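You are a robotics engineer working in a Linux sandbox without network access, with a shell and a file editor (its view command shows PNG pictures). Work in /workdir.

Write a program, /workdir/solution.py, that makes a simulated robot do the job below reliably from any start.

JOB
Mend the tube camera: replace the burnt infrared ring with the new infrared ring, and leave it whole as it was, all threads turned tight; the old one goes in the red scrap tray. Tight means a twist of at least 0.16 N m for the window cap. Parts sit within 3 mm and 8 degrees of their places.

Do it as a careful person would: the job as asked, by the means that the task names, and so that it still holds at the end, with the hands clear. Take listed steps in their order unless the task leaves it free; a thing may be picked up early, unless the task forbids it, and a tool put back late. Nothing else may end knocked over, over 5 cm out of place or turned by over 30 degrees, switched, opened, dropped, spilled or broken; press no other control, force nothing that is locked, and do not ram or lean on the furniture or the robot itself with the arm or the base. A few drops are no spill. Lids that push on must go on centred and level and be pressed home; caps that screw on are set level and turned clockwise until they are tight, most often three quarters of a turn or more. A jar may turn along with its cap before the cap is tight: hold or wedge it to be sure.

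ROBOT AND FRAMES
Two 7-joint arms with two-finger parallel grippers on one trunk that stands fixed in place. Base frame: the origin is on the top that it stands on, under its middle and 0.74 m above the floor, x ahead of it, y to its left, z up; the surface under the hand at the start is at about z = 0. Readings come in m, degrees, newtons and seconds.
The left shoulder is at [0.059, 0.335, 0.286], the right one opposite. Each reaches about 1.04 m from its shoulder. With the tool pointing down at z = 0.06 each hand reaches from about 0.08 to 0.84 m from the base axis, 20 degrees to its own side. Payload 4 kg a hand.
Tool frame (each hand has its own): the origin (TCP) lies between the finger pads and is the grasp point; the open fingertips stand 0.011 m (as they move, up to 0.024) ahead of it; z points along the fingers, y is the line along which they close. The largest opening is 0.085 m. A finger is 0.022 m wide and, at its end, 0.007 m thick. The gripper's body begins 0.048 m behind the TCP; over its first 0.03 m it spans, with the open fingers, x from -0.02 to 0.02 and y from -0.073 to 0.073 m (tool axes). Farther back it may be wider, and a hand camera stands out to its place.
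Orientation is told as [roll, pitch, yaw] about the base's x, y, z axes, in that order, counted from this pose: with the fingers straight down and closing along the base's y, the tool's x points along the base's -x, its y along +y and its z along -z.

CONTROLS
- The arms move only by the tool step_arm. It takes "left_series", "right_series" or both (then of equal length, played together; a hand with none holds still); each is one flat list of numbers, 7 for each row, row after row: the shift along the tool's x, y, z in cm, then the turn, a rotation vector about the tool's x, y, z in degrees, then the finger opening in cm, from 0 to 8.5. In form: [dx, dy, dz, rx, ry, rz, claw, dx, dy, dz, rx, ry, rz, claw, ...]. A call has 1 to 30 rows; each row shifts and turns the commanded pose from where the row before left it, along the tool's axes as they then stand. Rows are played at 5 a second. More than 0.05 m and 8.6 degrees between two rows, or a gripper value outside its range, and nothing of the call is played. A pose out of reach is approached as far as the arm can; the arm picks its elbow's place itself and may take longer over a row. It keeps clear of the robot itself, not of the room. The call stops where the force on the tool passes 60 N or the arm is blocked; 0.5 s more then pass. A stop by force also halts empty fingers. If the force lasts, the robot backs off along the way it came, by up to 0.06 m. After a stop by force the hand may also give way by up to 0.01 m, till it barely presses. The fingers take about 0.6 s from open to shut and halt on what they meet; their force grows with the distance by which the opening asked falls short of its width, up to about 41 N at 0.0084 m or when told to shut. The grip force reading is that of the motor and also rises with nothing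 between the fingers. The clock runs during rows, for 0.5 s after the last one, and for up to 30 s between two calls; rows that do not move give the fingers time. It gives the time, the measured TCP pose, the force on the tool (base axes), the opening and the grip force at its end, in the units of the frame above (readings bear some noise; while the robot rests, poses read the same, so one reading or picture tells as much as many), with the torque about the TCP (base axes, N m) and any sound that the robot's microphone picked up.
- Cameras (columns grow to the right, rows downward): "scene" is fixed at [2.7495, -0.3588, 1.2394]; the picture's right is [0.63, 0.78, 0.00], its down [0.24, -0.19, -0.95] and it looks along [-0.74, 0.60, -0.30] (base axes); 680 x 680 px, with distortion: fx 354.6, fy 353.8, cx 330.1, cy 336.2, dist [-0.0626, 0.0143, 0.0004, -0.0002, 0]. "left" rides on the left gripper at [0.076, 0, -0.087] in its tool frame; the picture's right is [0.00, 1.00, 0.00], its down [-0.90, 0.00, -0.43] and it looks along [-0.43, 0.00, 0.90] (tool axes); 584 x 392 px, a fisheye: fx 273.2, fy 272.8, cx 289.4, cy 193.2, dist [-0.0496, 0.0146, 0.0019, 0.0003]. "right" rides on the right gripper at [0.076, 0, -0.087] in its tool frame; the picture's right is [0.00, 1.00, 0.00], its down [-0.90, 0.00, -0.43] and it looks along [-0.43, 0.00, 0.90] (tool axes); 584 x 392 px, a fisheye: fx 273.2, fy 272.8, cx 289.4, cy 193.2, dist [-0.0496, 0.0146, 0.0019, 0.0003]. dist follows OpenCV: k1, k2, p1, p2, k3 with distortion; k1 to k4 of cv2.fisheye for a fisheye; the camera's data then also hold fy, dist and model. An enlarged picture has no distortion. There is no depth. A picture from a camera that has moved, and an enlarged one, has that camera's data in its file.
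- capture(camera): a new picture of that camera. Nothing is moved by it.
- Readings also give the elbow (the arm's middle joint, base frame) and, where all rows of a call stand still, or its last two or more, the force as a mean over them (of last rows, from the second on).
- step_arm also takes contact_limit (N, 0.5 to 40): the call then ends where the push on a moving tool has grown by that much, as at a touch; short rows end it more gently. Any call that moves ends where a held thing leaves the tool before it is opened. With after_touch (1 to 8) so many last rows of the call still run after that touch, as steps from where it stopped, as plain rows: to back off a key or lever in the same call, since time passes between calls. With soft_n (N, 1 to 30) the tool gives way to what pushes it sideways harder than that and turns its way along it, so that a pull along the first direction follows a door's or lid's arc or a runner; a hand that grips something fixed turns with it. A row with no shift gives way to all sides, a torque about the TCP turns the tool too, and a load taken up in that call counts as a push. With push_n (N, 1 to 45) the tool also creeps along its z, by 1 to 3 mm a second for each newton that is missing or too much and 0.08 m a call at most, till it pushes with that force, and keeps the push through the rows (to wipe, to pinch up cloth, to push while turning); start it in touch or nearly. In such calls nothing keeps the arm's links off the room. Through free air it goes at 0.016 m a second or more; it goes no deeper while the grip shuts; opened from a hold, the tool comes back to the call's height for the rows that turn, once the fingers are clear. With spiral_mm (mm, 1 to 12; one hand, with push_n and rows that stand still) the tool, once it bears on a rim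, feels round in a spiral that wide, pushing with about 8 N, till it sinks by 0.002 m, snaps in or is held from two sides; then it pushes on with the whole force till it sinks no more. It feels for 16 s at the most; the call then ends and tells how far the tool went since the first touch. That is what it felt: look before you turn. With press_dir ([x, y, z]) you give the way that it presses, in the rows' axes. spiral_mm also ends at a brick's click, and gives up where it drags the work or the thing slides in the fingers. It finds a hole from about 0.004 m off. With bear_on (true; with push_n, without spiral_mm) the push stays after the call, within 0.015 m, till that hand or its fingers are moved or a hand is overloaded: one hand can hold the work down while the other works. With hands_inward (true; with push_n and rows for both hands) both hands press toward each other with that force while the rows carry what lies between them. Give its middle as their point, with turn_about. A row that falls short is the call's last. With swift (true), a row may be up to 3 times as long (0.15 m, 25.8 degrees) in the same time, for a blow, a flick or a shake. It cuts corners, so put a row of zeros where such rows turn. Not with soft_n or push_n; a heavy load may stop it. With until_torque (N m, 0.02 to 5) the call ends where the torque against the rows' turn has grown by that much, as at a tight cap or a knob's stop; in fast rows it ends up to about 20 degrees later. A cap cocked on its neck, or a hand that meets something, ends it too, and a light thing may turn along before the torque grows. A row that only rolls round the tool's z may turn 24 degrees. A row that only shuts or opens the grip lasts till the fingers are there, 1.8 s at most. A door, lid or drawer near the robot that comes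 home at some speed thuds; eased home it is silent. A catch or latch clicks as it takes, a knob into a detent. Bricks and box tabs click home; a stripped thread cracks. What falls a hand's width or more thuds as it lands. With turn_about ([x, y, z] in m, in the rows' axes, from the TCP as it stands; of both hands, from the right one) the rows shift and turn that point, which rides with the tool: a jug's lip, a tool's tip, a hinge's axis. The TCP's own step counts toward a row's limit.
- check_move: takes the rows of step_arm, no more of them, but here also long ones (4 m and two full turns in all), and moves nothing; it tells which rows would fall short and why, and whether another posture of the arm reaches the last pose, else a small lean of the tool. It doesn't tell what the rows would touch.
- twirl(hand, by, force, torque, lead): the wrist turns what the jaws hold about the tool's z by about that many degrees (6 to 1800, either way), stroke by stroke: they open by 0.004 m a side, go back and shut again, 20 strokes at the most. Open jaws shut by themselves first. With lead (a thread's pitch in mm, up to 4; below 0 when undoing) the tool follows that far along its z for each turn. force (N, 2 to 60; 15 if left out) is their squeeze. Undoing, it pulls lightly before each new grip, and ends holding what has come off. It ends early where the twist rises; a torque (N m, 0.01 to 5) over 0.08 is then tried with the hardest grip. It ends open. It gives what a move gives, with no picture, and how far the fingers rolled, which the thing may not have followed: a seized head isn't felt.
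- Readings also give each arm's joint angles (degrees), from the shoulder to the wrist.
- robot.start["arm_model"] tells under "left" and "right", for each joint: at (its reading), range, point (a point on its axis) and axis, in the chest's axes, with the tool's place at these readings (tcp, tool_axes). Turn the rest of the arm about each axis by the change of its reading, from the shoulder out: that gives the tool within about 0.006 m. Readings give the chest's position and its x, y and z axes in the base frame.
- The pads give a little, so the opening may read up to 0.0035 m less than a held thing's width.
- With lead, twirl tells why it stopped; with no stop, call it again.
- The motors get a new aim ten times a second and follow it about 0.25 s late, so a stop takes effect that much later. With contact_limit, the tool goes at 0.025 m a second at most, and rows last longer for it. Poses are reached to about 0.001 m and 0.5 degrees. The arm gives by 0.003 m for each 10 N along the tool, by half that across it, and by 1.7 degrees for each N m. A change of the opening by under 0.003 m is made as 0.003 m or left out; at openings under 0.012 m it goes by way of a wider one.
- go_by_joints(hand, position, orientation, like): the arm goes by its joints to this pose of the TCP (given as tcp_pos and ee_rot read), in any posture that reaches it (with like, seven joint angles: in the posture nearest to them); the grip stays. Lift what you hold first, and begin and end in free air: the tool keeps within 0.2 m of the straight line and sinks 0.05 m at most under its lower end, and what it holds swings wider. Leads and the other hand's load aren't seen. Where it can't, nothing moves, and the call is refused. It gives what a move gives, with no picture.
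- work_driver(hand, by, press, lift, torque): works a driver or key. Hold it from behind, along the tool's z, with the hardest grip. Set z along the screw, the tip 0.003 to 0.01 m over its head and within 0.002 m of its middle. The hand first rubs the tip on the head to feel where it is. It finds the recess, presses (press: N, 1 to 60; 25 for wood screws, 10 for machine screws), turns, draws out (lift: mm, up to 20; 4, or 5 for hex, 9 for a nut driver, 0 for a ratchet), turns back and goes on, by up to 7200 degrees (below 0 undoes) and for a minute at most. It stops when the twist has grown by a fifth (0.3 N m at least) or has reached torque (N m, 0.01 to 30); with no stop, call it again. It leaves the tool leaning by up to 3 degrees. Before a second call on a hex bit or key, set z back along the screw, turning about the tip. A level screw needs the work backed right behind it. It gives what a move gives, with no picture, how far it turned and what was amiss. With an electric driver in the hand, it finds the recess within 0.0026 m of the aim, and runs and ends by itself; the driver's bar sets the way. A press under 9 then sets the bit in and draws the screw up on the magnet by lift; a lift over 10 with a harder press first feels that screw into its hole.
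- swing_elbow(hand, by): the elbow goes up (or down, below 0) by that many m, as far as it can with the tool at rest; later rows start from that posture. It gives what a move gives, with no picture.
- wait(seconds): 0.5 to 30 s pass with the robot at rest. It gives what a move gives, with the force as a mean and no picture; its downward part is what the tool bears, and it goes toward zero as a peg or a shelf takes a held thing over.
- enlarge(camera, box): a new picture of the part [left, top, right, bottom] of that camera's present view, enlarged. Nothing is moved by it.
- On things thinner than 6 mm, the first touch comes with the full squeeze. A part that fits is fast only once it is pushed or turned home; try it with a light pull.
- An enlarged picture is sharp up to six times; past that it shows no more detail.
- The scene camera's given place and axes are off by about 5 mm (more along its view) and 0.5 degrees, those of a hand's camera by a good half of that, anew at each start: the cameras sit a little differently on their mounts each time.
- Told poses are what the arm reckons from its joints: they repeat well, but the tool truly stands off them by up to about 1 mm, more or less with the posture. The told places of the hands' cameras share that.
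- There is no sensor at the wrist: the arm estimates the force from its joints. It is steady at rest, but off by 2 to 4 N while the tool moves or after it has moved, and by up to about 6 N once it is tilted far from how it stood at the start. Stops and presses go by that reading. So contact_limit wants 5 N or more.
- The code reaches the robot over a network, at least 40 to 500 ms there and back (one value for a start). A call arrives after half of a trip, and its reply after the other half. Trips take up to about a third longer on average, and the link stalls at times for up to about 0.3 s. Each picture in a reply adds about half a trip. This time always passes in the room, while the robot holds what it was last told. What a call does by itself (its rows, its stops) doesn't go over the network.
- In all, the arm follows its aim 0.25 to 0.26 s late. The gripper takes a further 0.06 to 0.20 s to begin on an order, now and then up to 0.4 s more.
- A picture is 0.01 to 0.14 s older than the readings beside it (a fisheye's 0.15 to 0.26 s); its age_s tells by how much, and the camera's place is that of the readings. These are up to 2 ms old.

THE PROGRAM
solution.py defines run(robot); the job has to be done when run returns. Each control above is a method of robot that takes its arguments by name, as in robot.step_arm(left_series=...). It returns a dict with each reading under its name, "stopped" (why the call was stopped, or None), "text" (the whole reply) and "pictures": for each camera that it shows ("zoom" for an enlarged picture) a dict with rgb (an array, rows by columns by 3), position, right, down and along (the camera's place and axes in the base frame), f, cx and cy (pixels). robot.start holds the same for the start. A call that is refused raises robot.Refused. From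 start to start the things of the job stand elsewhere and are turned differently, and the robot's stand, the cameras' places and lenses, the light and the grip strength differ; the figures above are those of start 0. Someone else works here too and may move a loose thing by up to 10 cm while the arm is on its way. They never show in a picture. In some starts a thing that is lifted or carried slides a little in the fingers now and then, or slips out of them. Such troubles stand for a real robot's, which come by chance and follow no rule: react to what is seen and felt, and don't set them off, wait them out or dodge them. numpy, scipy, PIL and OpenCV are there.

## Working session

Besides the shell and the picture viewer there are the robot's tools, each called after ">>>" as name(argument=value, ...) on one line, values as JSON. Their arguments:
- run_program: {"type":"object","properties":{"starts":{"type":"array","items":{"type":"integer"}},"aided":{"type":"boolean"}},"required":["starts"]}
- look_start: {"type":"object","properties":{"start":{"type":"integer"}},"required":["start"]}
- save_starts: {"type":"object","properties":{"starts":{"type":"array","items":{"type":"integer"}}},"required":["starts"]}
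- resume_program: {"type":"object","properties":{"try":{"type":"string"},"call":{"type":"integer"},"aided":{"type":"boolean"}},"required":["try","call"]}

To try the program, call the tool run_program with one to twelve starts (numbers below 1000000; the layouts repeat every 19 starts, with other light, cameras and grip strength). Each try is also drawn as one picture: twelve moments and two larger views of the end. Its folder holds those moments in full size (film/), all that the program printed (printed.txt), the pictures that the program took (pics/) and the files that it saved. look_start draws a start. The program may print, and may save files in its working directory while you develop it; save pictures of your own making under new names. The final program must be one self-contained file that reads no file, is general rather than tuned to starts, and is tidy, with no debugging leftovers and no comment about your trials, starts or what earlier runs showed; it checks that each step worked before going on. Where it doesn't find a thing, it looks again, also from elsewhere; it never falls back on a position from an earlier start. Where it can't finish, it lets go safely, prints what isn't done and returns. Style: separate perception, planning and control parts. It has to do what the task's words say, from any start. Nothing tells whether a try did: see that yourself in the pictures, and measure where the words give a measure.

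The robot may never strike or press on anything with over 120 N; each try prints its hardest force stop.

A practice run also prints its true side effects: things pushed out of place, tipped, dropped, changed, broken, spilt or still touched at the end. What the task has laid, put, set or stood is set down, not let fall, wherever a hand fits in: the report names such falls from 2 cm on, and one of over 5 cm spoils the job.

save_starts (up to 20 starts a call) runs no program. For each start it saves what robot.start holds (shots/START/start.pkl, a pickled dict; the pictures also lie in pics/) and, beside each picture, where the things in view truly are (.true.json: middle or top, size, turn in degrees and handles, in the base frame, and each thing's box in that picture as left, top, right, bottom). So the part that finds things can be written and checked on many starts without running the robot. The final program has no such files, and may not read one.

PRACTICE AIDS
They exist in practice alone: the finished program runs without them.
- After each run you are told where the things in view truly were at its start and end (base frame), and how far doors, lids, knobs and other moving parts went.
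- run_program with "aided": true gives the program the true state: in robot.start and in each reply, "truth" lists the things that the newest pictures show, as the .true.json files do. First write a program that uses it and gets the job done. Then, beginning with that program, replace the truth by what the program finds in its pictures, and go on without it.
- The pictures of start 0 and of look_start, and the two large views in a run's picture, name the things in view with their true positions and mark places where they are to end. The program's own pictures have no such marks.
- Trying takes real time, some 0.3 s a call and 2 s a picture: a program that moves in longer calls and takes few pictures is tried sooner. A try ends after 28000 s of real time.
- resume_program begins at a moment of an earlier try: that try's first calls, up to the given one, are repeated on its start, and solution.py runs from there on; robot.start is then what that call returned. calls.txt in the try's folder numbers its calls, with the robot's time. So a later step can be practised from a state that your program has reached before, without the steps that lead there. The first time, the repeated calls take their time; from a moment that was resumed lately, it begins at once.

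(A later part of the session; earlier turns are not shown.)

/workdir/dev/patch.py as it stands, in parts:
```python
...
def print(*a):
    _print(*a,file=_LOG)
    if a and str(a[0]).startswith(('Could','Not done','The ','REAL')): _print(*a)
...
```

View /workdir/runs/025_start121/film.png

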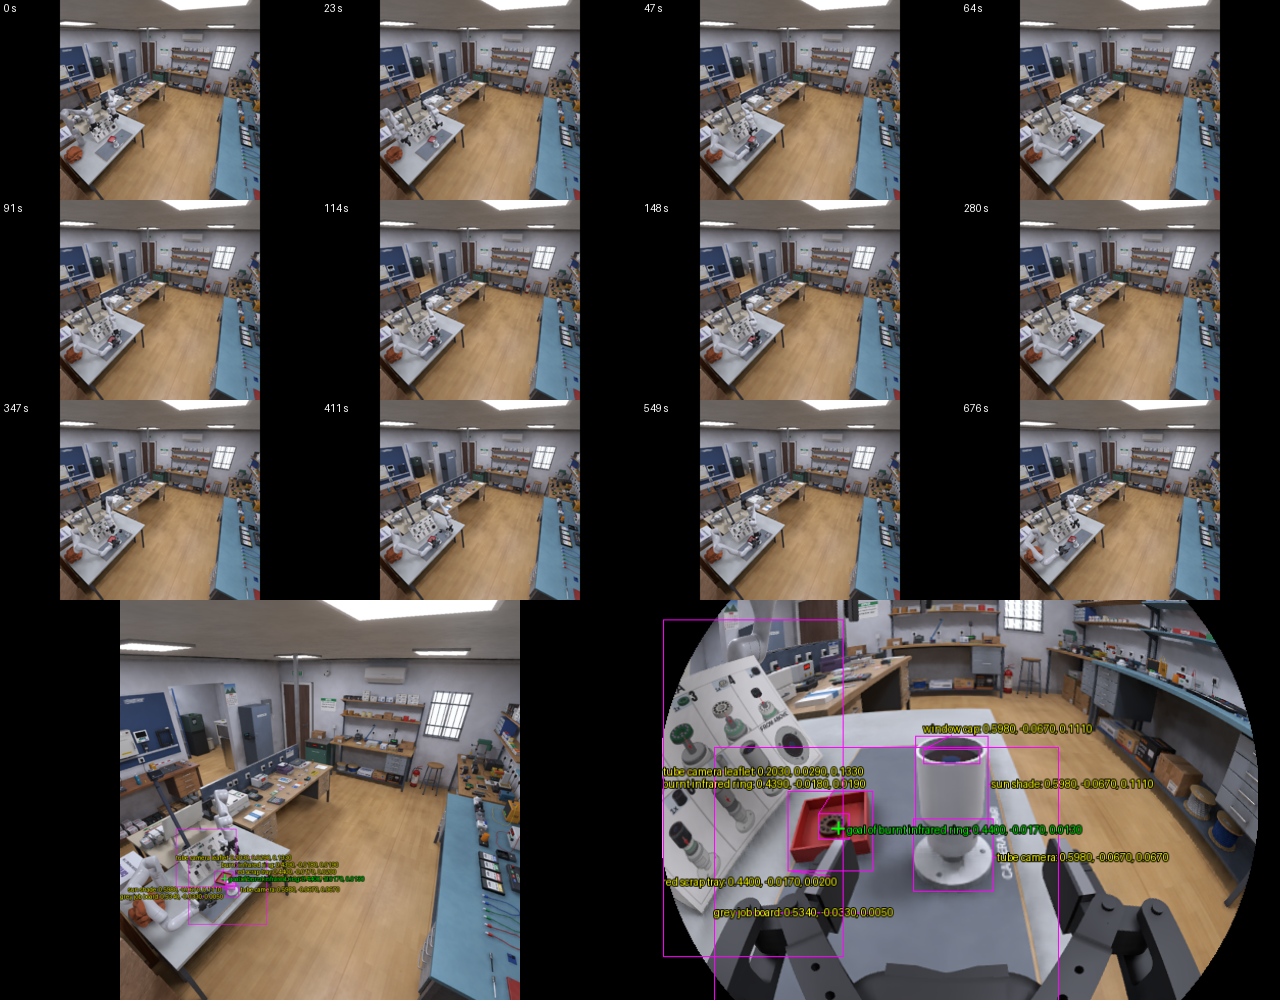

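View /workdir/runs/025_start114/film.png

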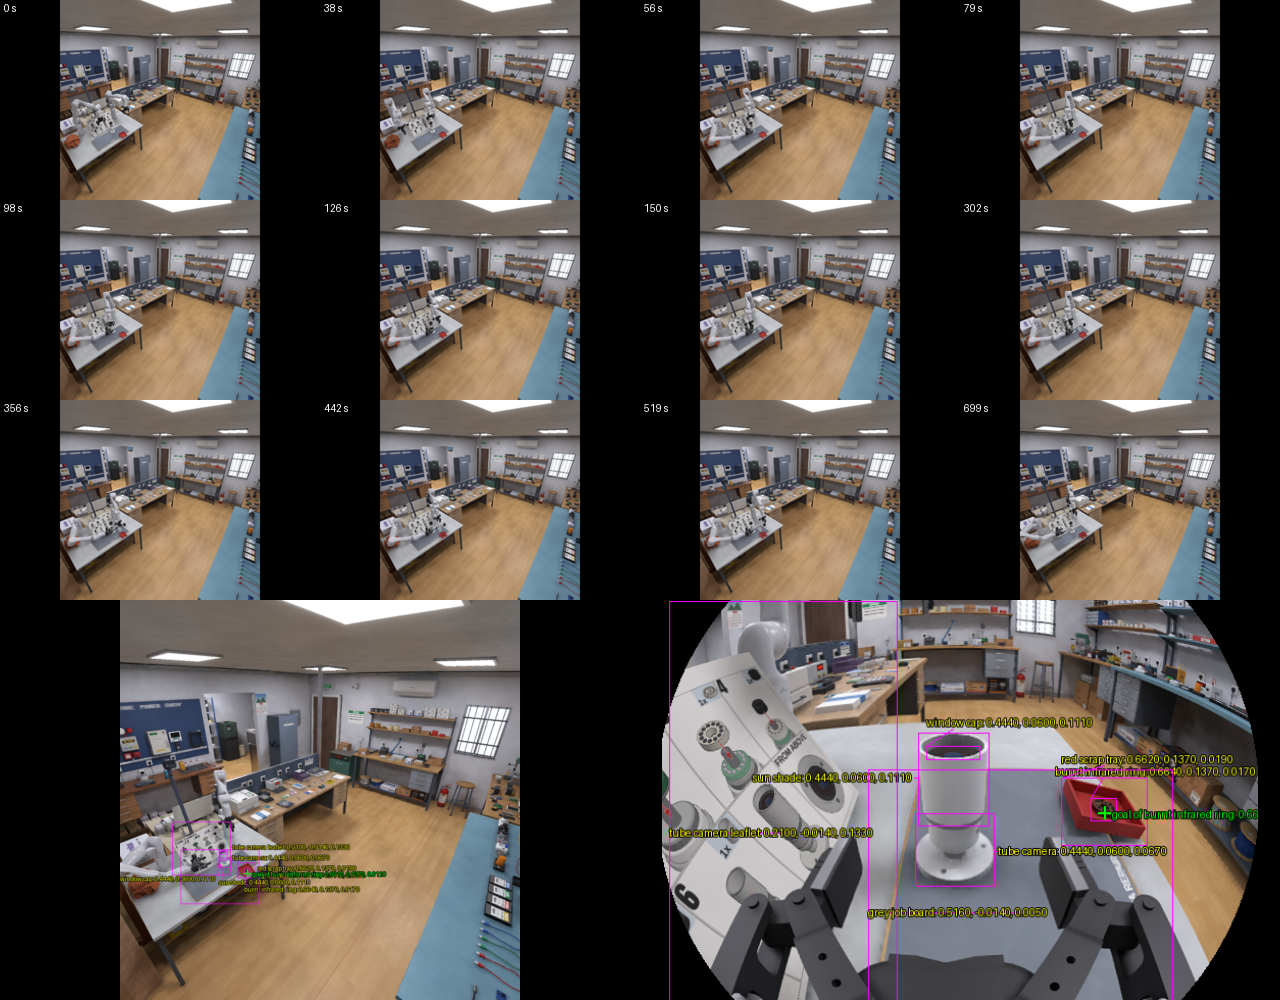

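```bash
cd /workdir && for d in runs/023_*; do echo $d; awk '/^> install window cap/,/^> install sun shade/' $d/log.txt | awk '/^> slide_on/,0' | grep -E "MEAS|twir" | sed -E 's/.*MEAS (lens|window cap).*yaw (\S+) tilt.*/\1 yaw \2/; s/.*(j7 \S+).*rolled: ([-0-9.]+).*/\1 rolled \2/' | tr '\n' '|'; echo; done; for s in 131 115 120; do grep twirl runs/025_start$s/calls.txt | tr '\n' ' '; echo; done
```

```text
runs/023_start41
lens yaw 35.0|window cap yaw 42.0|j7 162 rolled 850.0|j7 -7 rolled 218.0|window cap yaw 41.0|
runs/023_start42
lens yaw 101.0|window cap yaw -79.0|j7 161 rolled 860.0|j7 -10 rolled 219.0|window cap yaw -80.0|
runs/023_start43
lens yaw 124.0|window cap yaw -57.0|j7 159 rolled 850.0|j7 -12 rolled 219.0|window cap yaw -57.0|
runs/023_start45
lens yaw 90.0|window cap yaw -89.0|j7 158 rolled 840.0|j7 1 rolled 219.0|window cap yaw -90.0|
runs/023_start46
lens yaw 101.0|window cap yaw -77.0|j7 163 rolled 860.0|j7 40 rolled 193.0|window cap yaw -79.0|
runs/023_start47
lens yaw 123.0|window cap yaw -56.0|j7 165 rolled 860.0|j7 41 rolled 193.0|window cap yaw -57.0|
runs/023_start48
lens yaw 94.0|window cap yaw -86.0|j7 162 rolled 850.0|j7 -9 rolled 219.0|window cap yaw -85.0|
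runs/023_start50
lens yaw 80.0|window cap yaw -88.0|j7 162 rolled 850.0|j7 -6 rolled 219.0|window cap yaw -90.0|
runs/023_start51
lens yaw 145.0|window cap yaw -35.0|j7 164 rolled 870.0|j7 33 rolled 193.0|window cap yaw -35.0|
runs/023_start54
lens yaw 136.0|window cap yaw 124.0|j7 160 rolled 860.0|j7 -11 rolled 219.0|window cap yaw 118.0|
runs/023_start74
lens yaw 53.0|window cap yaw -130.0|j7 160 rolled 860.0|j7 -19 rolled 218.0|window cap yaw -126.0|
runs/023_start76
lens yaw 101.0|window cap yaw -79.0|j7 167 rolled 870.0|j7 42 rolled 193.0|window cap yaw -79.0|
79 200.8 s twirl 80 236.2 s twirl 94 271.8 s twirl 245 588.7 s twirl 246 625.5 s twirl 
76 193.2 s twirl 77 232.6 s twirl 227 519.8 s twirl 228 556.6 s twirl 
78 199.4 s twirl 79 234.7 s twirl 231 574.9 s twirl 232 610.6 s twirl 
```

```bash
cd /workdir && cat dev/mont.py; python3 - <<'EOF'
import glob,os
from PIL import Image, ImageDraw
def pics(run):
    return [x for x in sorted(glob.glob('runs/%s/pics/*.png'%run),key=lambda x:int(os.path.basename(x).split('_')[0])) if '/000_' not in x]
def sheet(files,out,cols=8,s=200):
    rows=(len(files)+cols-1)//cols
    im=Image.new('RGB',(cols*s,rows*s))
    for i,f in enumerate(files):
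        t=Image.open(f).convert('RGB'); t.thumbnail((s,s)); ImageDraw.Draw(t).text((3,3),os.path.basename(f)[:3],fill=(255,255,0)); im.paste(t,((i%cols)*s,(i//cols)*s))
    im.save(out)
sheet(pics('025_start121')[-32:],'pics/v121.png')
sheet(pics('025_start131')[8:32],'pics/v131.png')
w=[f for f in pics('025_start114') if 'zoom' not in f]
print(w)
sheet(w[-2:],'pics/v114.png',2,584)
EOF
sed -n '74,100p' runs/025_start131/calls.txt | tr '\n' ';'
```

```text
import sys,cv2
exec(open('src/a_head.py').read()+open('src/b_perc.py').read()); exec(open('dev/dataset.py').read())
def montage(cs,out,size=330,cols=4):
    tiles=[]
    for c in cs:
        im=cv2.resize(cv2.imread(c['path']),(size,size),interpolation=cv2.INTER_AREA)
        cv2.putText(im,'%s #%d %.2f'%(c['run'][4:],c['n'],c['sup']),(4,16),0,.5,(0,0,255),1); tiles.append(im)
    while len(tiles)%cols: tiles.append(tiles[0]*0)
    cv2.imwrite(out,np.vstack([np.hstack(tiles[i:i+cols]) for i in range(0,len(tiles),cols)]))
if __name__=='__main__':
    cs=[c for c in cases('runs/020_*') if c['name']=='lens collar' and c['args'] and c['args'][2]]
    montage(cs[:12],'pics/m1.png')
['runs/025_start114/pics/006_left.png', 'runs/025_start114/pics/016_left.png', 'runs/025_start114/pics/161_left.png', 'runs/025_start114/pics/175_left.png']
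74 130.4 s wait;75 130.7 s enlarge;76 131.9 s step_arm;77 136.1 s step_arm;78 138.4 s step_arm;79 200.8 s twirl;80 236.2 s twirl;81 237.5 s step_arm;82 239.9 s step_arm;83 240.8 s step_arm;84 244.4 s step_arm;85 248.0 s step_arm;86 249.3 s wait;87 249.6 s enlarge;88 250.8 s step_arm;89 252.1 s wait;90 252.4 s enlarge;91 253.6 s step_arm;92 257.6 s step_arm;93 259.8 s step_arm;94 271.8 s twirl;95 273.6 s step_arm;96 276.1 s step_arm;97 277.2 s step_arm;98 279.9 s step_arm;99 285.3 s step_arm;100 286.6 s wait;
```

View /workdir/pics/v121.png

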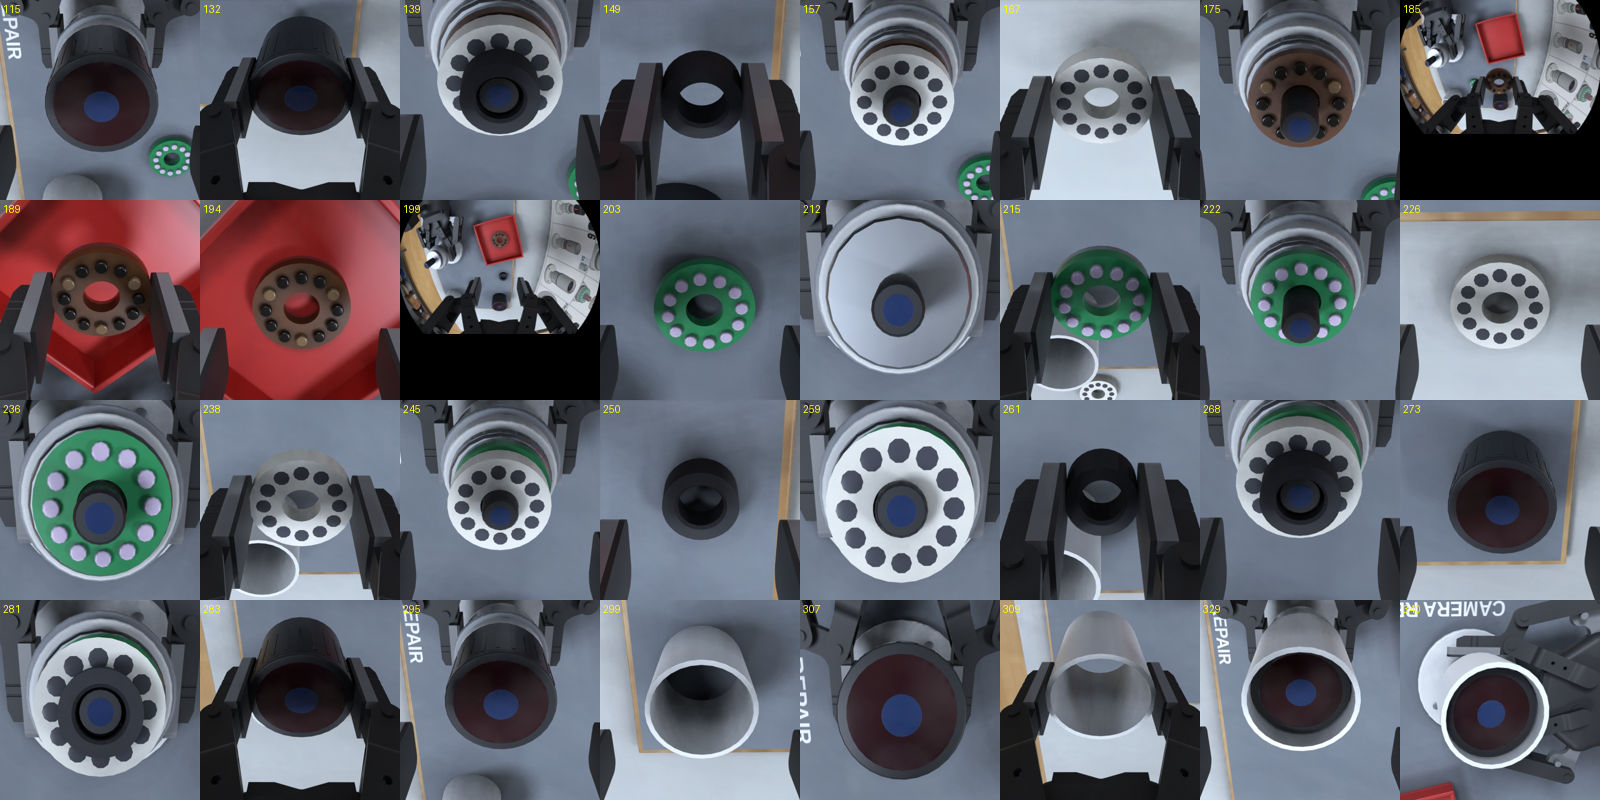

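View /workdir/pics/v114.png

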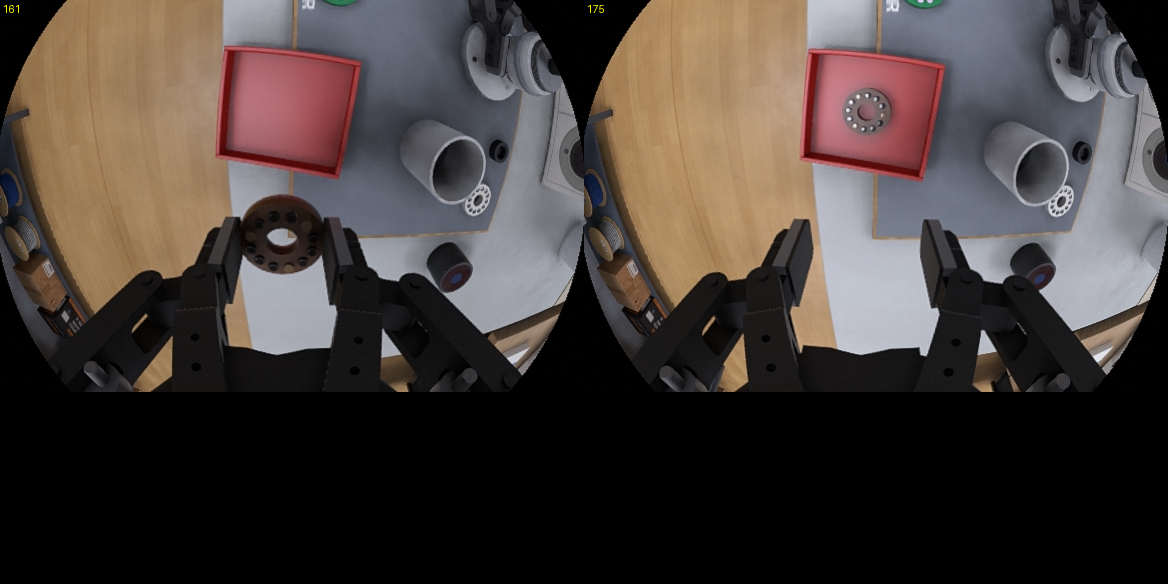

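View /workdir/pics/v131.png

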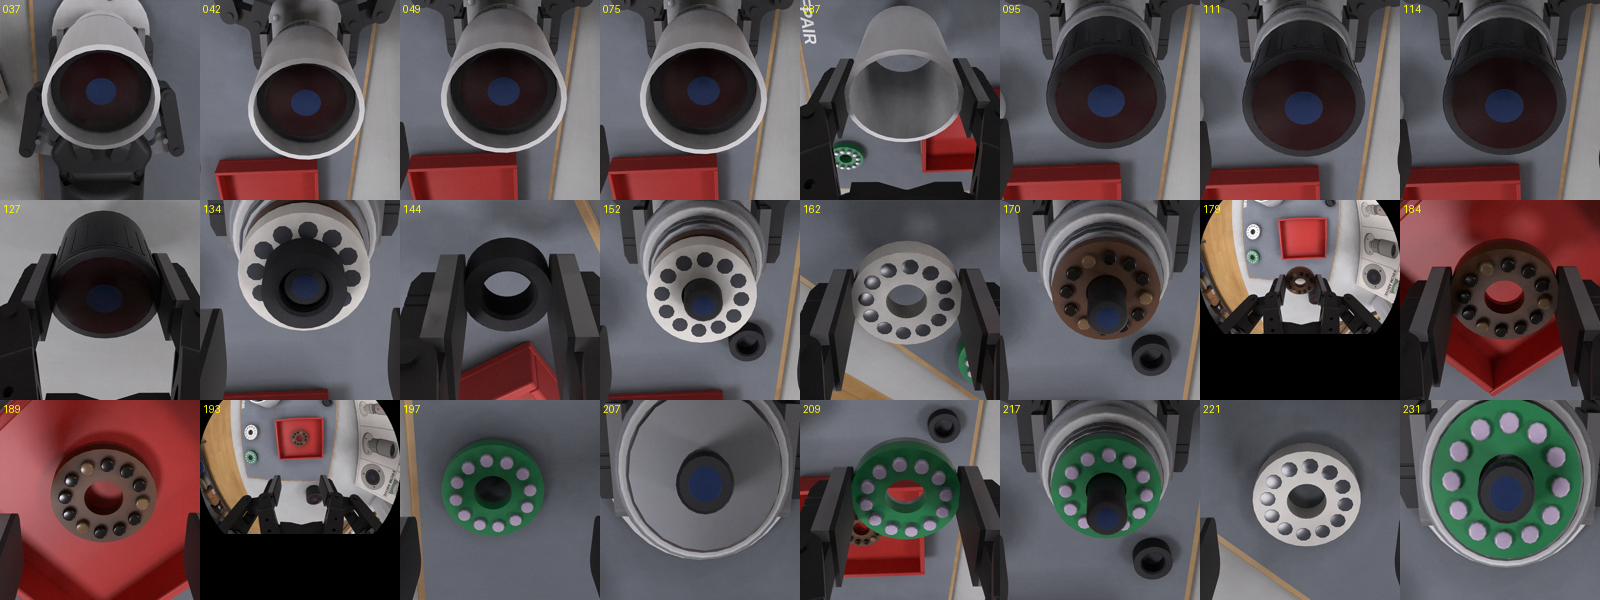

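```bash
cd /workdir && for d in runs/025_*; do echo $d capt $(grep -c capture $d/calls.txt) enl $(grep -c enlarge $d/calls.txt) twirl $(grep -c twirl $d/calls.txt) at $(grep capture $d/calls.txt | cut -d' ' -f1 | tr '\n' ' '); cmp $d/solution.py solution.py; done
```

```text
runs/025_start114 capt 4 enl 40 twirl 4 at 5 13 132 145
runs/025_start115 capt 4 enl 40 twirl 4 at 5 13 131 144
runs/025_start116 capt 4 enl 40 twirl 4 at 5 13 134 147
runs/025_start118 capt 4 enl 40 twirl 4 at 5 13 135 148
runs/025_start120 capt 4 enl 40 twirl 4 at 5 13 135 148
runs/025_start121 capt 4 enl 45 twirl 4 at 5 17 154 167
runs/025_start125 capt 4 enl 40 twirl 4 at 5 13 135 148
runs/025_start126 capt 5 enl 45 twirl 4 at 5 15 148 161 234
runs/025_start128 capt 4 enl 42 twirl 4 at 5 13 147 160
runs/025_start129 capt 4 enl 40 twirl 4 at 5 13 135 148
runs/025_start131 capt 4 enl 42 twirl 5 at 5 13 149 162
runs/025_start132 capt 4 enl 40 twirl 4 at 5 13 137 150
```

>>> run_program(starts=[212,214,217,218,219,222,225,209,223,216,221,215])

```text
start 212: the program ran to its end; ended at 589 s after 275 calls; force stops 0; side effects: none; picture: runs/026_start212/film.png
truly, at the start (base frame, m): tube camera middle [0.552, -0.047, 0.067], turned 38.0 degrees; new infrared ring middle [0.536, 0.107, 0.015], turned 73.0 degrees; window cap middle [0.552, -0.047, 0.111], turned 38.0 degrees; sun shade middle [0.552, -0.047, 0.111], turned 38.0 degrees; red scrap tray top [0.545, 0.198, 0.013], turned 90.0 degrees; tube camera leaflet middle [0.218, -0.019, 0.133], turned 90.0 degrees; red scrap tray middle [0.545, 0.198, 0.02], turned 90.0 degrees; grey job board middle [0.515, -0.03, 0.005], turned 90.0 degrees
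truly, at the end (base frame, m): tube camera middle [0.553, -0.054, 0.067], turned 35.0 degrees; new infrared ring middle [0.553, -0.054, 0.103], turned 64.0 degrees; lamp diffuser middle [0.553, -0.055, 0.113], turned 34.0 degrees; lens collar middle [0.553, -0.054, 0.123], turned 45.0 degrees; window cap middle [0.553, -0.054, 0.111], turned -145.0 degrees; sun shade middle [0.553, -0.054, 0.111], turned 35.0 degrees; burnt infrared ring middle [0.546, 0.198, 0.019], turned -4.0 degrees; red scrap tray top [0.545, 0.199, 0.013], turned 90.0 degrees; grey job board middle [0.515, -0.029, 0.005], turned 90.0 degrees; red scrap tray middle [0.545, 0.199, 0.02], turned 90.0 degrees; tube camera leaflet middle [0.218, -0.019, 0.133], turned 90.0 degrees
The tube camera is mended and the burnt ring lies in the scrap tray.

start 214: the program ran to its end; ended at 635 s after 283 calls; force stops 0; side effects: none; picture: runs/026_start214/film.png
truly, at the start (base frame, m): tube camera middle [0.528, -0.066, 0.067], turned 120.0 degrees; new infrared ring middle [0.614, 0.115, 0.015], turned 47.0 degrees; window cap middle [0.528, -0.066, 0.111], turned 120.0 degrees; sun shade middle [0.528, -0.066, 0.111], turned 120.0 degrees; red scrap tray top [0.589, 0.226, 0.013], turned -78.0 degrees; red scrap tray middle [0.589, 0.226, 0.02], turned -78.0 degrees; tube camera leaflet middle [0.202, -0.016, 0.133], turned 103.0 degrees; grey job board middle [0.515, 0.011, 0.005], turned 93.0 degrees
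truly, at the end (base frame, m): tube camera middle [0.526, -0.072, 0.067], turned 125.0 degrees; new infrared ring middle [0.526, -0.072, 0.103], turned 65.0 degrees; lamp diffuser middle [0.525, -0.072, 0.113], turned 95.0 degrees; lens collar middle [0.526, -0.072, 0.123], turned 119.0 degrees; window cap middle [0.526, -0.072, 0.111], turned -46.0 degrees; sun shade middle [0.526, -0.072, 0.111], turned 123.0 degrees; burnt infrared ring middle [0.589, 0.226, 0.019], turned 93.0 degrees; red scrap tray top [0.589, 0.227, 0.013], turned -78.0 degrees; grey job board middle [0.514, 0.013, 0.005], turned 93.0 degrees; tube camera leaflet middle [0.202, -0.016, 0.133], turned 103.0 degrees; red scrap tray middle [0.589, 0.227, 0.02], turned -78.0 degrees
The tube camera is mended and the burnt ring lies in the scrap tray.

start 217: the program ran to its end; ended at 621 s after 279 calls; force stops 0; side effects: none; picture: runs/026_start217/film.png
truly, at the start (base frame, m): tube camera middle [0.498, -0.057, 0.067], turned 104.0 degrees; new infrared ring middle [0.649, 0.025, 0.015], turned 134.0 degrees; window cap middle [0.498, -0.057, 0.111], turned 104.0 degrees; sun shade middle [0.498, -0.057, 0.111], turned 104.0 degrees; red scrap tray top [0.489, 0.08, 0.013], turned -28.0 degrees; red scrap tray middle [0.489, 0.08, 0.02], turned -28.0 degrees; tube camera leaflet middle [0.229, 0.016, 0.133], turned 74.0 degrees; grey job board middle [0.537, -0.008, 0.005], turned 90.0 degrees
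truly, at the end (base frame, m): tube camera middle [0.497, -0.062, 0.067], turned 102.0 degrees; new infrared ring middle [0.497, -0.063, 0.103], turned 165.0 degrees; lamp diffuser middle [0.498, -0.063, 0.113], turned -15.0 degrees; lens collar middle [0.497, -0.062, 0.123], turned -81.0 degrees; window cap middle [0.497, -0.062, 0.111], turned -99.0 degrees; sun shade middle [0.497, -0.062, 0.111], turned 102.0 degrees; burnt infrared ring middle [0.493, 0.088, 0.019], turned 123.0 degrees; red scrap tray top [0.489, 0.081, 0.013], turned -28.0 degrees; grey job board middle [0.537, -0.007, 0.005], turned 90.0 degrees; red scrap tray middle [0.489, 0.081, 0.02], turned -28.0 degrees; tube camera leaflet middle [0.229, 0.016, 0.133], turned 74.0 degrees
The tube camera is mended and the burnt ring lies in the scrap tray.

start 218: the program ran to its end; ended at 662 s after 273 calls; force stops 0; side effects: none; picture: runs/026_start218/film.png
truly, at the start (base frame, m): tube camera middle [0.51, -0.062, 0.067], turned 121.0 degrees; new infrared ring middle [0.453, 0.062, 0.015], turned -151.0 degrees; window cap middle [0.51, -0.062, 0.111], turned 121.0 degrees; sun shade middle [0.51, -0.062, 0.111], turned 121.0 degrees; red scrap tray top [0.636, 0.095, 0.013], turned -149.0 degrees; tube camera leaflet middle [0.266, 0.017, 0.133], turned 85.0 degrees; red scrap tray middle [0.636, 0.095, 0.02], turned -149.0 degrees; grey job board middle [0.54, -0.001, 0.005], turned 90.0 degrees
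truly, at the end (base frame, m): tube camera middle [0.511, -0.066, 0.067], turned 124.0 degrees; new infrared ring middle [0.511, -0.065, 0.103], turned -116.0 degrees; lamp diffuser middle [0.512, -0.065, 0.113], turned 124.0 degrees; lens collar middle [0.511, -0.065, 0.123], turned 145.0 degrees; window cap middle [0.511, -0.066, 0.111], turned -59.0 degrees; sun shade middle [0.511, -0.066, 0.111], turned 122.0 degrees; burnt infrared ring middle [0.633, 0.101, 0.019], turned 23.0 degrees; red scrap tray top [0.636, 0.096, 0.013], turned -149.0 degrees; grey job board middle [0.54, 0.001, 0.005], turned 90.0 degrees; tube camera leaflet middle [0.266, 0.017, 0.133], turned 85.0 degrees; red scrap tray middle [0.636, 0.096, 0.02], turned -149.0 degrees
The tube camera is mended and the burnt ring lies in the scrap tray.

start 219: the program ran to its end; ended at 650 s after 270 calls; force stops 0; side effects: none; picture: runs/026_start219/film.png
truly, at the start (base frame, m): tube camera middle [0.546, -0.062, 0.067], turned 92.0 degrees; new infrared ring middle [0.543, 0.121, 0.015], turned -79.0 degrees; window cap middle [0.546, -0.062, 0.111], turned 92.0 degrees; sun shade middle [0.546, -0.062, 0.111], turned 92.0 degrees; red scrap tray top [0.446, 0.06, 0.013], turned 81.0 degrees; tube camera leaflet middle [0.199, -0.039, 0.133], turned 83.0 degrees; red scrap tray middle [0.446, 0.06, 0.02], turned 81.0 degrees; grey job board middle [0.522, -0.015, 0.005], turned 91.0 degrees
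truly, at the end (base frame, m): tube camera middle [0.545, -0.068, 0.067], turned 102.0 degrees; new infrared ring middle [0.545, -0.068, 0.103], turned 15.0 degrees; lamp diffuser middle [0.545, -0.068, 0.113], turned 107.0 degrees; lens collar middle [0.545, -0.067, 0.123], turned 104.0 degrees; window cap middle [0.545, -0.068, 0.111], turned 90.0 degrees; sun shade middle [0.545, -0.068, 0.111], turned 98.0 degrees; burnt infrared ring middle [0.447, 0.061, 0.019], turned 53.0 degrees; red scrap tray top [0.446, 0.061, 0.013], turned 81.0 degrees; grey job board middle [0.522, -0.014, 0.005], turned 91.0 degrees; red scrap tray middle [0.446, 0.061, 0.02], turned 81.0 degrees; tube camera leaflet middle [0.199, -0.039, 0.133], turned 83.0 degrees
The tube camera is mended and the burnt ring lies in the scrap tray.

start 222: the program ran to its end; ended at 645 s after 271 calls; force stops 0; side effects: none; picture: runs/026_start222/film.png
truly, at the start (base frame, m): tube camera middle [0.443, -0.063, 0.067], turned 142.0 degrees; new infrared ring middle [0.454, 0.074, 0.015], turned -153.0 degrees; window cap middle [0.443, -0.063, 0.111], turned 142.0 degrees; sun shade middle [0.443, -0.063, 0.111], turned 142.0 degrees; red scrap tray top [0.558, 0.147, 0.013], turned -100.0 degrees; tube camera leaflet middle [0.232, 0.019, 0.133], turned 88.0 degrees; grey job board middle [0.493, -0.034, 0.005], turned 90.0 degrees; red scrap tray middle [0.558, 0.147, 0.02], turned -100.0 degrees
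truly, at the end (base frame, m): tube camera middle [0.446, -0.07, 0.067], turned 146.0 degrees; new infrared ring middle [0.447, -0.069, 0.103], turned -64.0 degrees; lamp diffuser middle [0.446, -0.07, 0.113], turned 145.0 degrees; lens collar middle [0.446, -0.07, 0.123], turned 138.0 degrees; window cap middle [0.446, -0.07, 0.111], turned 138.0 degrees; sun shade middle [0.446, -0.07, 0.111], turned 146.0 degrees; burnt infrared ring middle [0.558, 0.146, 0.019], turned 91.0 degrees; red scrap tray top [0.558, 0.149, 0.013], turned -100.0 degrees; grey job board middle [0.493, -0.033, 0.005], turned 90.0 degrees; tube camera leaflet middle [0.232, 0.019, 0.133], turned 88.0 degrees; red scrap tray middle [0.558, 0.149, 0.02], turned -100.0 degrees; orange t-shirt middle [0.189, -0.519, 0.046], its own corners (two of the hem, then the upper outer ends) [[0.145, -0.618, 0.002], [0.164, -0.585, 0.001], [0.229, -0.616, 0.03], [0.214, -0.616, 0.004]], the middle of its top edge [0.21, -0.46, 0.078], 12% lying open
The tube camera is mended and the burnt ring lies in the scrap tray.

start 225: the program ran to its end; ended at 738 s after 312 calls; force stops 0; side effects: none; picture: runs/026_start225/film.png
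truly, at the start (base frame, m): tube camera middle [0.479, -0.064, 0.067], turned 134.0 degrees; new infrared ring middle [0.629, 0.068, 0.015], turned -125.0 degrees; window cap middle [0.479, -0.064, 0.111], turned 134.0 degrees; sun shade middle [0.479, -0.064, 0.111], turned 134.0 degrees; red scrap tray top [0.47, 0.084, 0.013], turned 140.0 degrees; red scrap tray middle [0.47, 0.084, 0.02], turned 140.0 degrees; tube camera leaflet middle [0.203, -0.036, 0.133], turned 93.0 degrees; grey job board middle [0.522, 0.001, 0.005], turned 89.0 degrees
truly, at the end (base frame, m): tube camera middle [0.48, -0.077, 0.067], turned 132.0 degrees; new infrared ring middle [0.481, -0.077, 0.103], turned -136.0 degrees; lamp diffuser middle [0.481, -0.076, 0.113], turned 130.0 degrees; lens collar middle [0.48, -0.076, 0.123], turned 125.0 degrees; window cap middle [0.48, -0.077, 0.111], turned -45.0 degrees; sun shade middle [0.48, -0.077, 0.111], turned 124.0 degrees; burnt infrared ring middle [0.472, 0.097, 0.019], turned 144.0 degrees; red scrap tray top [0.469, 0.086, 0.013], turned 140.0 degrees; grey job board middle [0.522, 0.003, 0.005], turned 89.0 degrees; red scrap tray middle [0.469, 0.086, 0.02], turned 140.0 degrees; tube camera leaflet middle [0.203, -0.036, 0.133], turned 93.0 degrees; orange t-shirt middle [0.189, -0.519, 0.046], its own corners (two of the hem, then the upper outer ends) [[0.145, -0.618, 0.002], [0.164, -0.585, 0.001], [0.229, -0.616, 0.03], [0.214, -0.616, 0.004]], the middle of its top edge [0.21, -0.46, 0.078], 12% lying open
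The tube camera is mended and the burnt ring lies in the scrap tray.

start 209: the program ran to its end; ended at 688 s after 261 calls; force stops 0; side effects: none; picture: runs/026_start209/film.png
truly, at the start (base frame, m): tube camera middle [0.441, 0.063, 0.067], turned 104.0 degrees; new infrared ring middle [0.613, 0.021, 0.015], turned 139.0 degrees; window cap middle [0.441, 0.063, 0.111], turned 104.0 degrees; sun shade middle [0.441, 0.063, 0.111], turned 104.0 degrees; red scrap tray top [0.654, 0.136, 0.013], turned 82.0 degrees; tube camera leaflet middle [0.21, -0.014, 0.133], turned 95.0 degrees; grey job board middle [0.516, -0.016, 0.005], turned 89.0 degrees
truly, at the end (base frame, m): tube camera middle [0.447, 0.059, 0.067], turned 101.0 degrees; new infrared ring middle [0.448, 0.06, 0.103], turned 161.0 degrees; lamp diffuser middle [0.448, 0.06, 0.113], turned 104.0 degrees; lens collar middle [0.448, 0.06, 0.123], turned 103.0 degrees; window cap middle [0.447, 0.059, 0.111], turned 97.0 degrees; sun shade middle [0.447, 0.059, 0.111], turned 100.0 degrees; burnt infrared ring middle [0.666, 0.136, 0.017], turned 54.0 degrees; red scrap tray top [0.661, 0.137, 0.012], turned 82.0 degrees; grey job board middle [0.516, -0.014, 0.005], turned 89.0 degrees; tube camera leaflet middle [0.21, -0.014, 0.133], turned 95.0 degrees; red scrap tray middle [0.662, 0.137, 0.019], turned 82.0 degrees
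The tube camera is mended and the burnt ring lies in the scrap tray.

start 223: the program ran to its end; ended at 692 s after 294 calls; force stops 0; side effects: none; picture: runs/026_start223/film.png
truly, at the start (base frame, m): tube camera middle [0.605, -0.136, 0.067], turned 107.0 degrees; new infrared ring middle [0.623, -0.034, 0.015], turned -166.0 degrees; window cap middle [0.605, -0.136, 0.111], turned 107.0 degrees; sun shade middle [0.605, -0.136, 0.111], turned 107.0 degrees; red scrap tray top [0.509, -0.011, 0.013], turned 109.0 degrees; red scrap tray middle [0.509, -0.011, 0.02], turned 109.0 degrees; grey job board middle [0.532, -0.13, 0.005], turned 92.0 degrees; tube camera leaflet middle [0.215, -0.028, 0.133], turned 94.0 degrees
truly, at the end (base frame, m): tube camera middle [0.609, -0.14, 0.067], turned 102.0 degrees; new infrared ring middle [0.609, -0.14, 0.103], turned -108.0 degrees; lamp diffuser middle [0.609, -0.139, 0.113], turned 102.0 degrees; lens collar middle [0.608, -0.139, 0.123], turned 105.0 degrees; window cap middle [0.609, -0.14, 0.111], turned -78.0 degrees; sun shade middle [0.609, -0.14, 0.111], turned 101.0 degrees; burnt infrared ring middle [0.509, -0.011, 0.019], turned 163.0 degrees; red scrap tray top [0.509, -0.01, 0.013], turned 108.0 degrees; grey job board middle [0.532, -0.129, 0.005], turned 92.0 degrees; red scrap tray middle [0.509, -0.01, 0.02], turned 108.0 degrees; tube camera leaflet middle [0.215, -0.028, 0.133], turned 94.0 degrees
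The tube camera is mended and the burnt ring lies in the scrap tray.

start 216: the program ran to its end; ended at 653 s after 298 calls; force stops 0; side effects: none; picture: runs/026_start216/film.png
truly, at the start (base frame, m): tube camera middle [0.602, -0.066, 0.067], turned 89.0 degrees; new infrared ring middle [0.521, 0.126, 0.015], turned 28.0 degrees; window cap middle [0.602, -0.066, 0.111], turned 89.0 degrees; sun shade middle [0.602, -0.066, 0.111], turned 89.0 degrees; red scrap tray top [0.44, -0.018, 0.013], turned -165.0 degrees; red scrap tray middle [0.44, -0.018, 0.02], turned -165.0 degrees; tube camera leaflet middle [0.203, 0.029, 0.133], turned 86.0 degrees; grey job board middle [0.534, -0.034, 0.005], turned 91.0 degrees
truly, at the end (base frame, m): tube camera middle [0.601, -0.067, 0.067], turned 93.0 degrees; lens collar middle [0.601, -0.067, 0.123], turned 99.0 degrees; window cap middle [0.601, -0.067, 0.111], turned -88.0 degrees; sun shade middle [0.601, -0.067, 0.111], turned 94.0 degrees; burnt infrared ring middle [0.441, -0.018, 0.019], turned -29.0 degrees; red scrap tray top [0.44, -0.017, 0.013], turned -165.0 degrees; grey job board middle [0.534, -0.033, 0.005], turned 91.0 degrees; red scrap tray middle [0.44, -0.017, 0.02], turned -165.0 degrees; tube camera leaflet middle [0.203, 0.029, 0.133], turned 86.0 degrees
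The tube camera is mended and the burnt ring lies in the scrap tray.

start 221: the program ran to its end; ended at 783 s after 308 calls; force stops 0; side effects: none; picture: runs/026_start221/film.png
truly, at the start (base frame, m): tube camera middle [0.584, -0.064, 0.067], turned 84.0 degrees; new infrared ring middle [0.648, 0.058, 0.015], turned -61.0 degrees; window cap middle [0.584, -0.064, 0.111], turned 84.0 degrees; sun shade middle [0.584, -0.064, 0.111], turned 84.0 degrees; red scrap tray top [0.576, 0.209, 0.013], turned 89.0 degrees; red scrap tray middle [0.576, 0.209, 0.02], turned 89.0 degrees; tube camera leaflet middle [0.218, 0.005, 0.133], turned 80.0 degrees; grey job board middle [0.542, -0.018, 0.005], turned 89.0 degrees
truly, at the end (base frame, m): tube camera middle [0.586, -0.061, 0.067], turned 80.0 degrees; new infrared ring middle [0.587, -0.061, 0.103], turned -67.0 degrees; lamp diffuser middle [0.587, -0.061, 0.113], turned 84.0 degrees; lens collar middle [0.587, -0.061, 0.123], turned 78.0 degrees; window cap middle [0.586, -0.061, 0.111], turned 140.0 degrees; sun shade middle [0.586, -0.061, 0.111], turned 81.0 degrees; burnt infrared ring middle [0.576, 0.209, 0.019], turned 119.0 degrees; red scrap tray top [0.576, 0.21, 0.013], turned 89.0 degrees; grey job board middle [0.541, -0.017, 0.005], turned 89.0 degrees; red scrap tray middle [0.576, 0.21, 0.02], turned 89.0 degrees; tube camera leaflet middle [0.218, 0.005, 0.133], turned 80.0 degrees
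The tube camera is mended and the burnt ring lies in the scrap tray.

start 215: the program ran to its end; ended at 744 s after 282 calls; force stops 0; side effects: none; picture: runs/026_start215/film.png
truly, at the start (base frame, m): tube camera middle [0.463, 0.05, 0.067], turned 107.0 degrees; new infrared ring middle [0.563, 0.079, 0.015], turned 145.0 degrees; window cap middle [0.463, 0.05, 0.111], turned 107.0 degrees; sun shade middle [0.463, 0.05, 0.111], turned 107.0 degrees; red scrap tray top [0.583, 0.195, 0.013], turned -106.0 degrees; tube camera leaflet middle [0.211, 0.021, 0.133], turned 79.0 degrees; red scrap tray middle [0.583, 0.195, 0.02], turned -106.0 degrees; grey job board middle [0.507, -0.026, 0.005], turned 89.0 degrees
truly, at the end (base frame, m): tube camera middle [0.465, 0.041, 0.067], turned 102.0 degrees; lamp diffuser middle [0.465, 0.041, 0.113], turned 104.0 degrees; lens collar middle [0.465, 0.041, 0.123], turned 126.0 degrees; window cap middle [0.465, 0.041, 0.111], turned -79.0 degrees; sun shade middle [0.465, 0.041, 0.111], turned 102.0 degrees; burnt infrared ring middle [0.583, 0.197, 0.019], turned 45.0 degrees; red scrap tray top [0.583, 0.197, 0.013], turned -106.0 degrees; grey job board middle [0.507, -0.024, 0.005], turned 89.0 degrees; tube camera leaflet middle [0.211, 0.021, 0.133], turned 79.0 degrees; red scrap tray middle [0.583, 0.197, 0.02], turned -106.0 degrees
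The tube camera is mended and the burnt ring lies in the scrap tray.
```

```bash
cd /workdir && for d in runs/026_*; do echo $d capt $(grep -c capture $d/calls.txt) enl $(grep -c enlarge $d/calls.txt) twirl $(grep -c twirl $d/calls.txt) at $(grep capture $d/calls.txt | cut -d' ' -f1 | tr '\n' ' '); cmp $d/solution.py solution.py; done; cat > dev/sheet.py <<'EOF'
import glob,os
from PIL import Image, ImageDraw
def pics(run):
    return [x for x in sorted(glob.glob('runs/%s/pics/*.png'%run),key=lambda x:int(os.path.basename(x).split('_')[0])) if '/000_' not in x]
def sheet(files,out,cols=8,s=200):
    rows=(len(files)+cols-1)//cols
    im=Image.new('RGB',(cols*s,rows*s))
    for i,f in enumerate(files):
        if f is None: continue
        t=Image.open(f).convert('RGB'); t.thumbnail((s,s)); ImageDraw.Draw(t).text((3,3),f.split('/')[1][-3:]+':'+os.path.basename(f)[:3],fill=(255,255,0)); im.paste(t,((i%cols)*s,(i//cols)*s))
    im.save(out)
EOF
python3 - <<'EOF'
exec(open('dev/sheet.py').read())
sheet(pics('026_start215')[-24:]+pics('026_start216')[-24:],'pics/v215.png',12,130)
EOF
```

```text
runs/026_start209 capt 4 enl 40 twirl 4 at 5 13 132 145
runs/026_start212 capt 4 enl 41 twirl 4 at 5 15 140 153
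runs/026_start214 capt 5 enl 42 twirl 4 at 5 13 137 150 180
runs/026_start215 capt 5 enl 43 twirl 4 at 5 13 137 150 202
runs/026_start216 capt 4 enl 45 twirl 4 at 5 17 154 167
runs/026_start217 capt 5 enl 42 twirl 4 at 5 13 136 149 222
runs/026_start218 capt 5 enl 42 twirl 4 at 5 13 135 148 221
runs/026_start219 capt 4 enl 40 twirl 4 at 5 13 135 148
runs/026_start221 capt 4 enl 44 twirl 5 at 5 15 161 174
runs/026_start222 capt 4 enl 40 twirl 4 at 5 13 138 151
runs/026_start223 capt 4 enl 43 twirl 4 at 5 15 150 163
runs/026_start225 capt 4 enl 44 twirl 4 at 5 13 136 149
```

View /workdir/pics/v215.png

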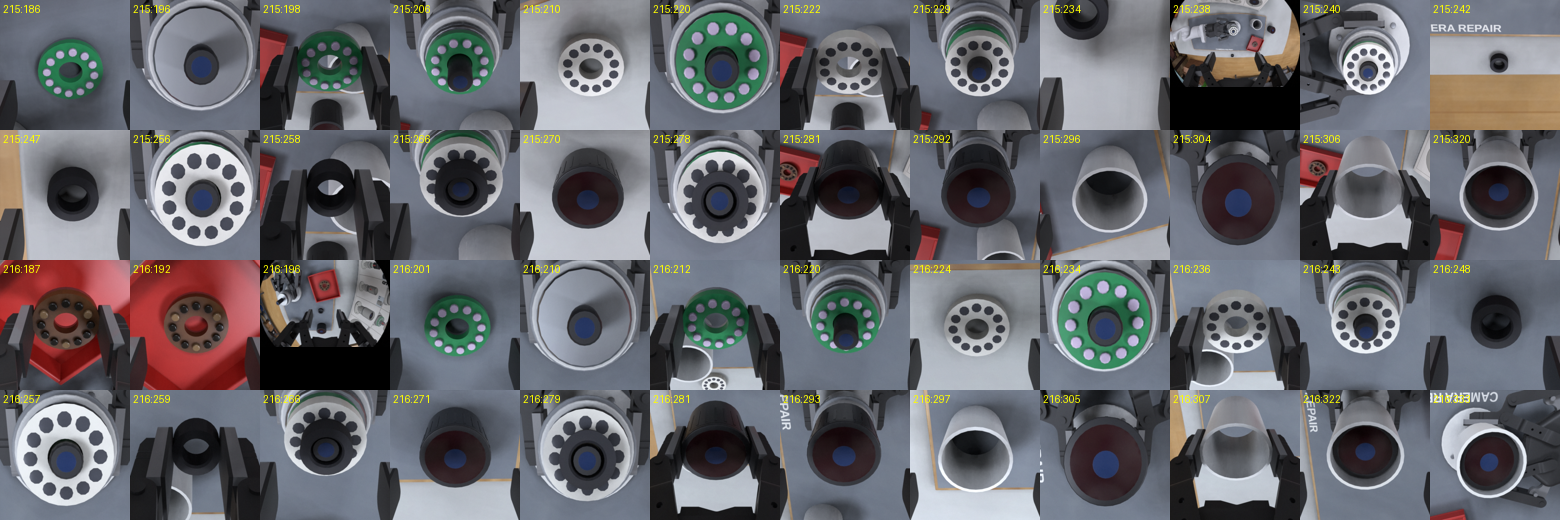

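```bash
cd /workdir && python3 - <<'EOF'
exec(open('dev/sheet.py').read())
rows=[]
for r in ('026_start214','026_start217','026_start218','025_start126'):
    p=pics(r); k=[i for i,f in enumerate(p) if 'zoom' not in f][-1]; rows+=p[k-5:k+7]
p=pics('026_start225'); rows+=p[-24:]
p=pics('026_start221'); rows+=p[10:22]
sheet(rows,'pics/v214.png',12,130)
EOF
sed -n '236,312p' runs/026_start225/calls.txt | awk '{printf "%s:%s ", $1, substr($4,1,4)}'; echo; grep -n twirl runs/026_start221/calls.txt
```

```text
236:step 237:step 238:wait 239:enla 240:step 241:step 242:step 243:step 244:step 245:step 246:step 247:wait 248:enla 249:wait 250:enla 251:step 252:step 253:step 254:step 255:step 256:wait 257:enla 258:step 259:step 260:wait 261:enla 262:step 263:step 264:step 265:step 266:step 267:step 268:wait 269:enla 270:wait 271:enla 272:step 273:step 274:twir 275:twir 276:step 277:step 278:step 279:wait 280:enla 281:step 282:step 283:wait 284:enla 285:step 286:step 287:step 288:step 289:step 290:step 291:wait 292:enla 293:wait 294:enla 295:step 296:step 297:step 298:step 299:step 300:step 301:step 302:step 303:step 304:step 305:step 306:step 307:wait 308:enla 309:step 310:step 311:step 312:step 
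90:90 220.6 s twirl
91:91 276.2 s twirl
106:106 313.6 s twirl
260:260 656.2 s twirl
261:261 693.5 s twirl
```

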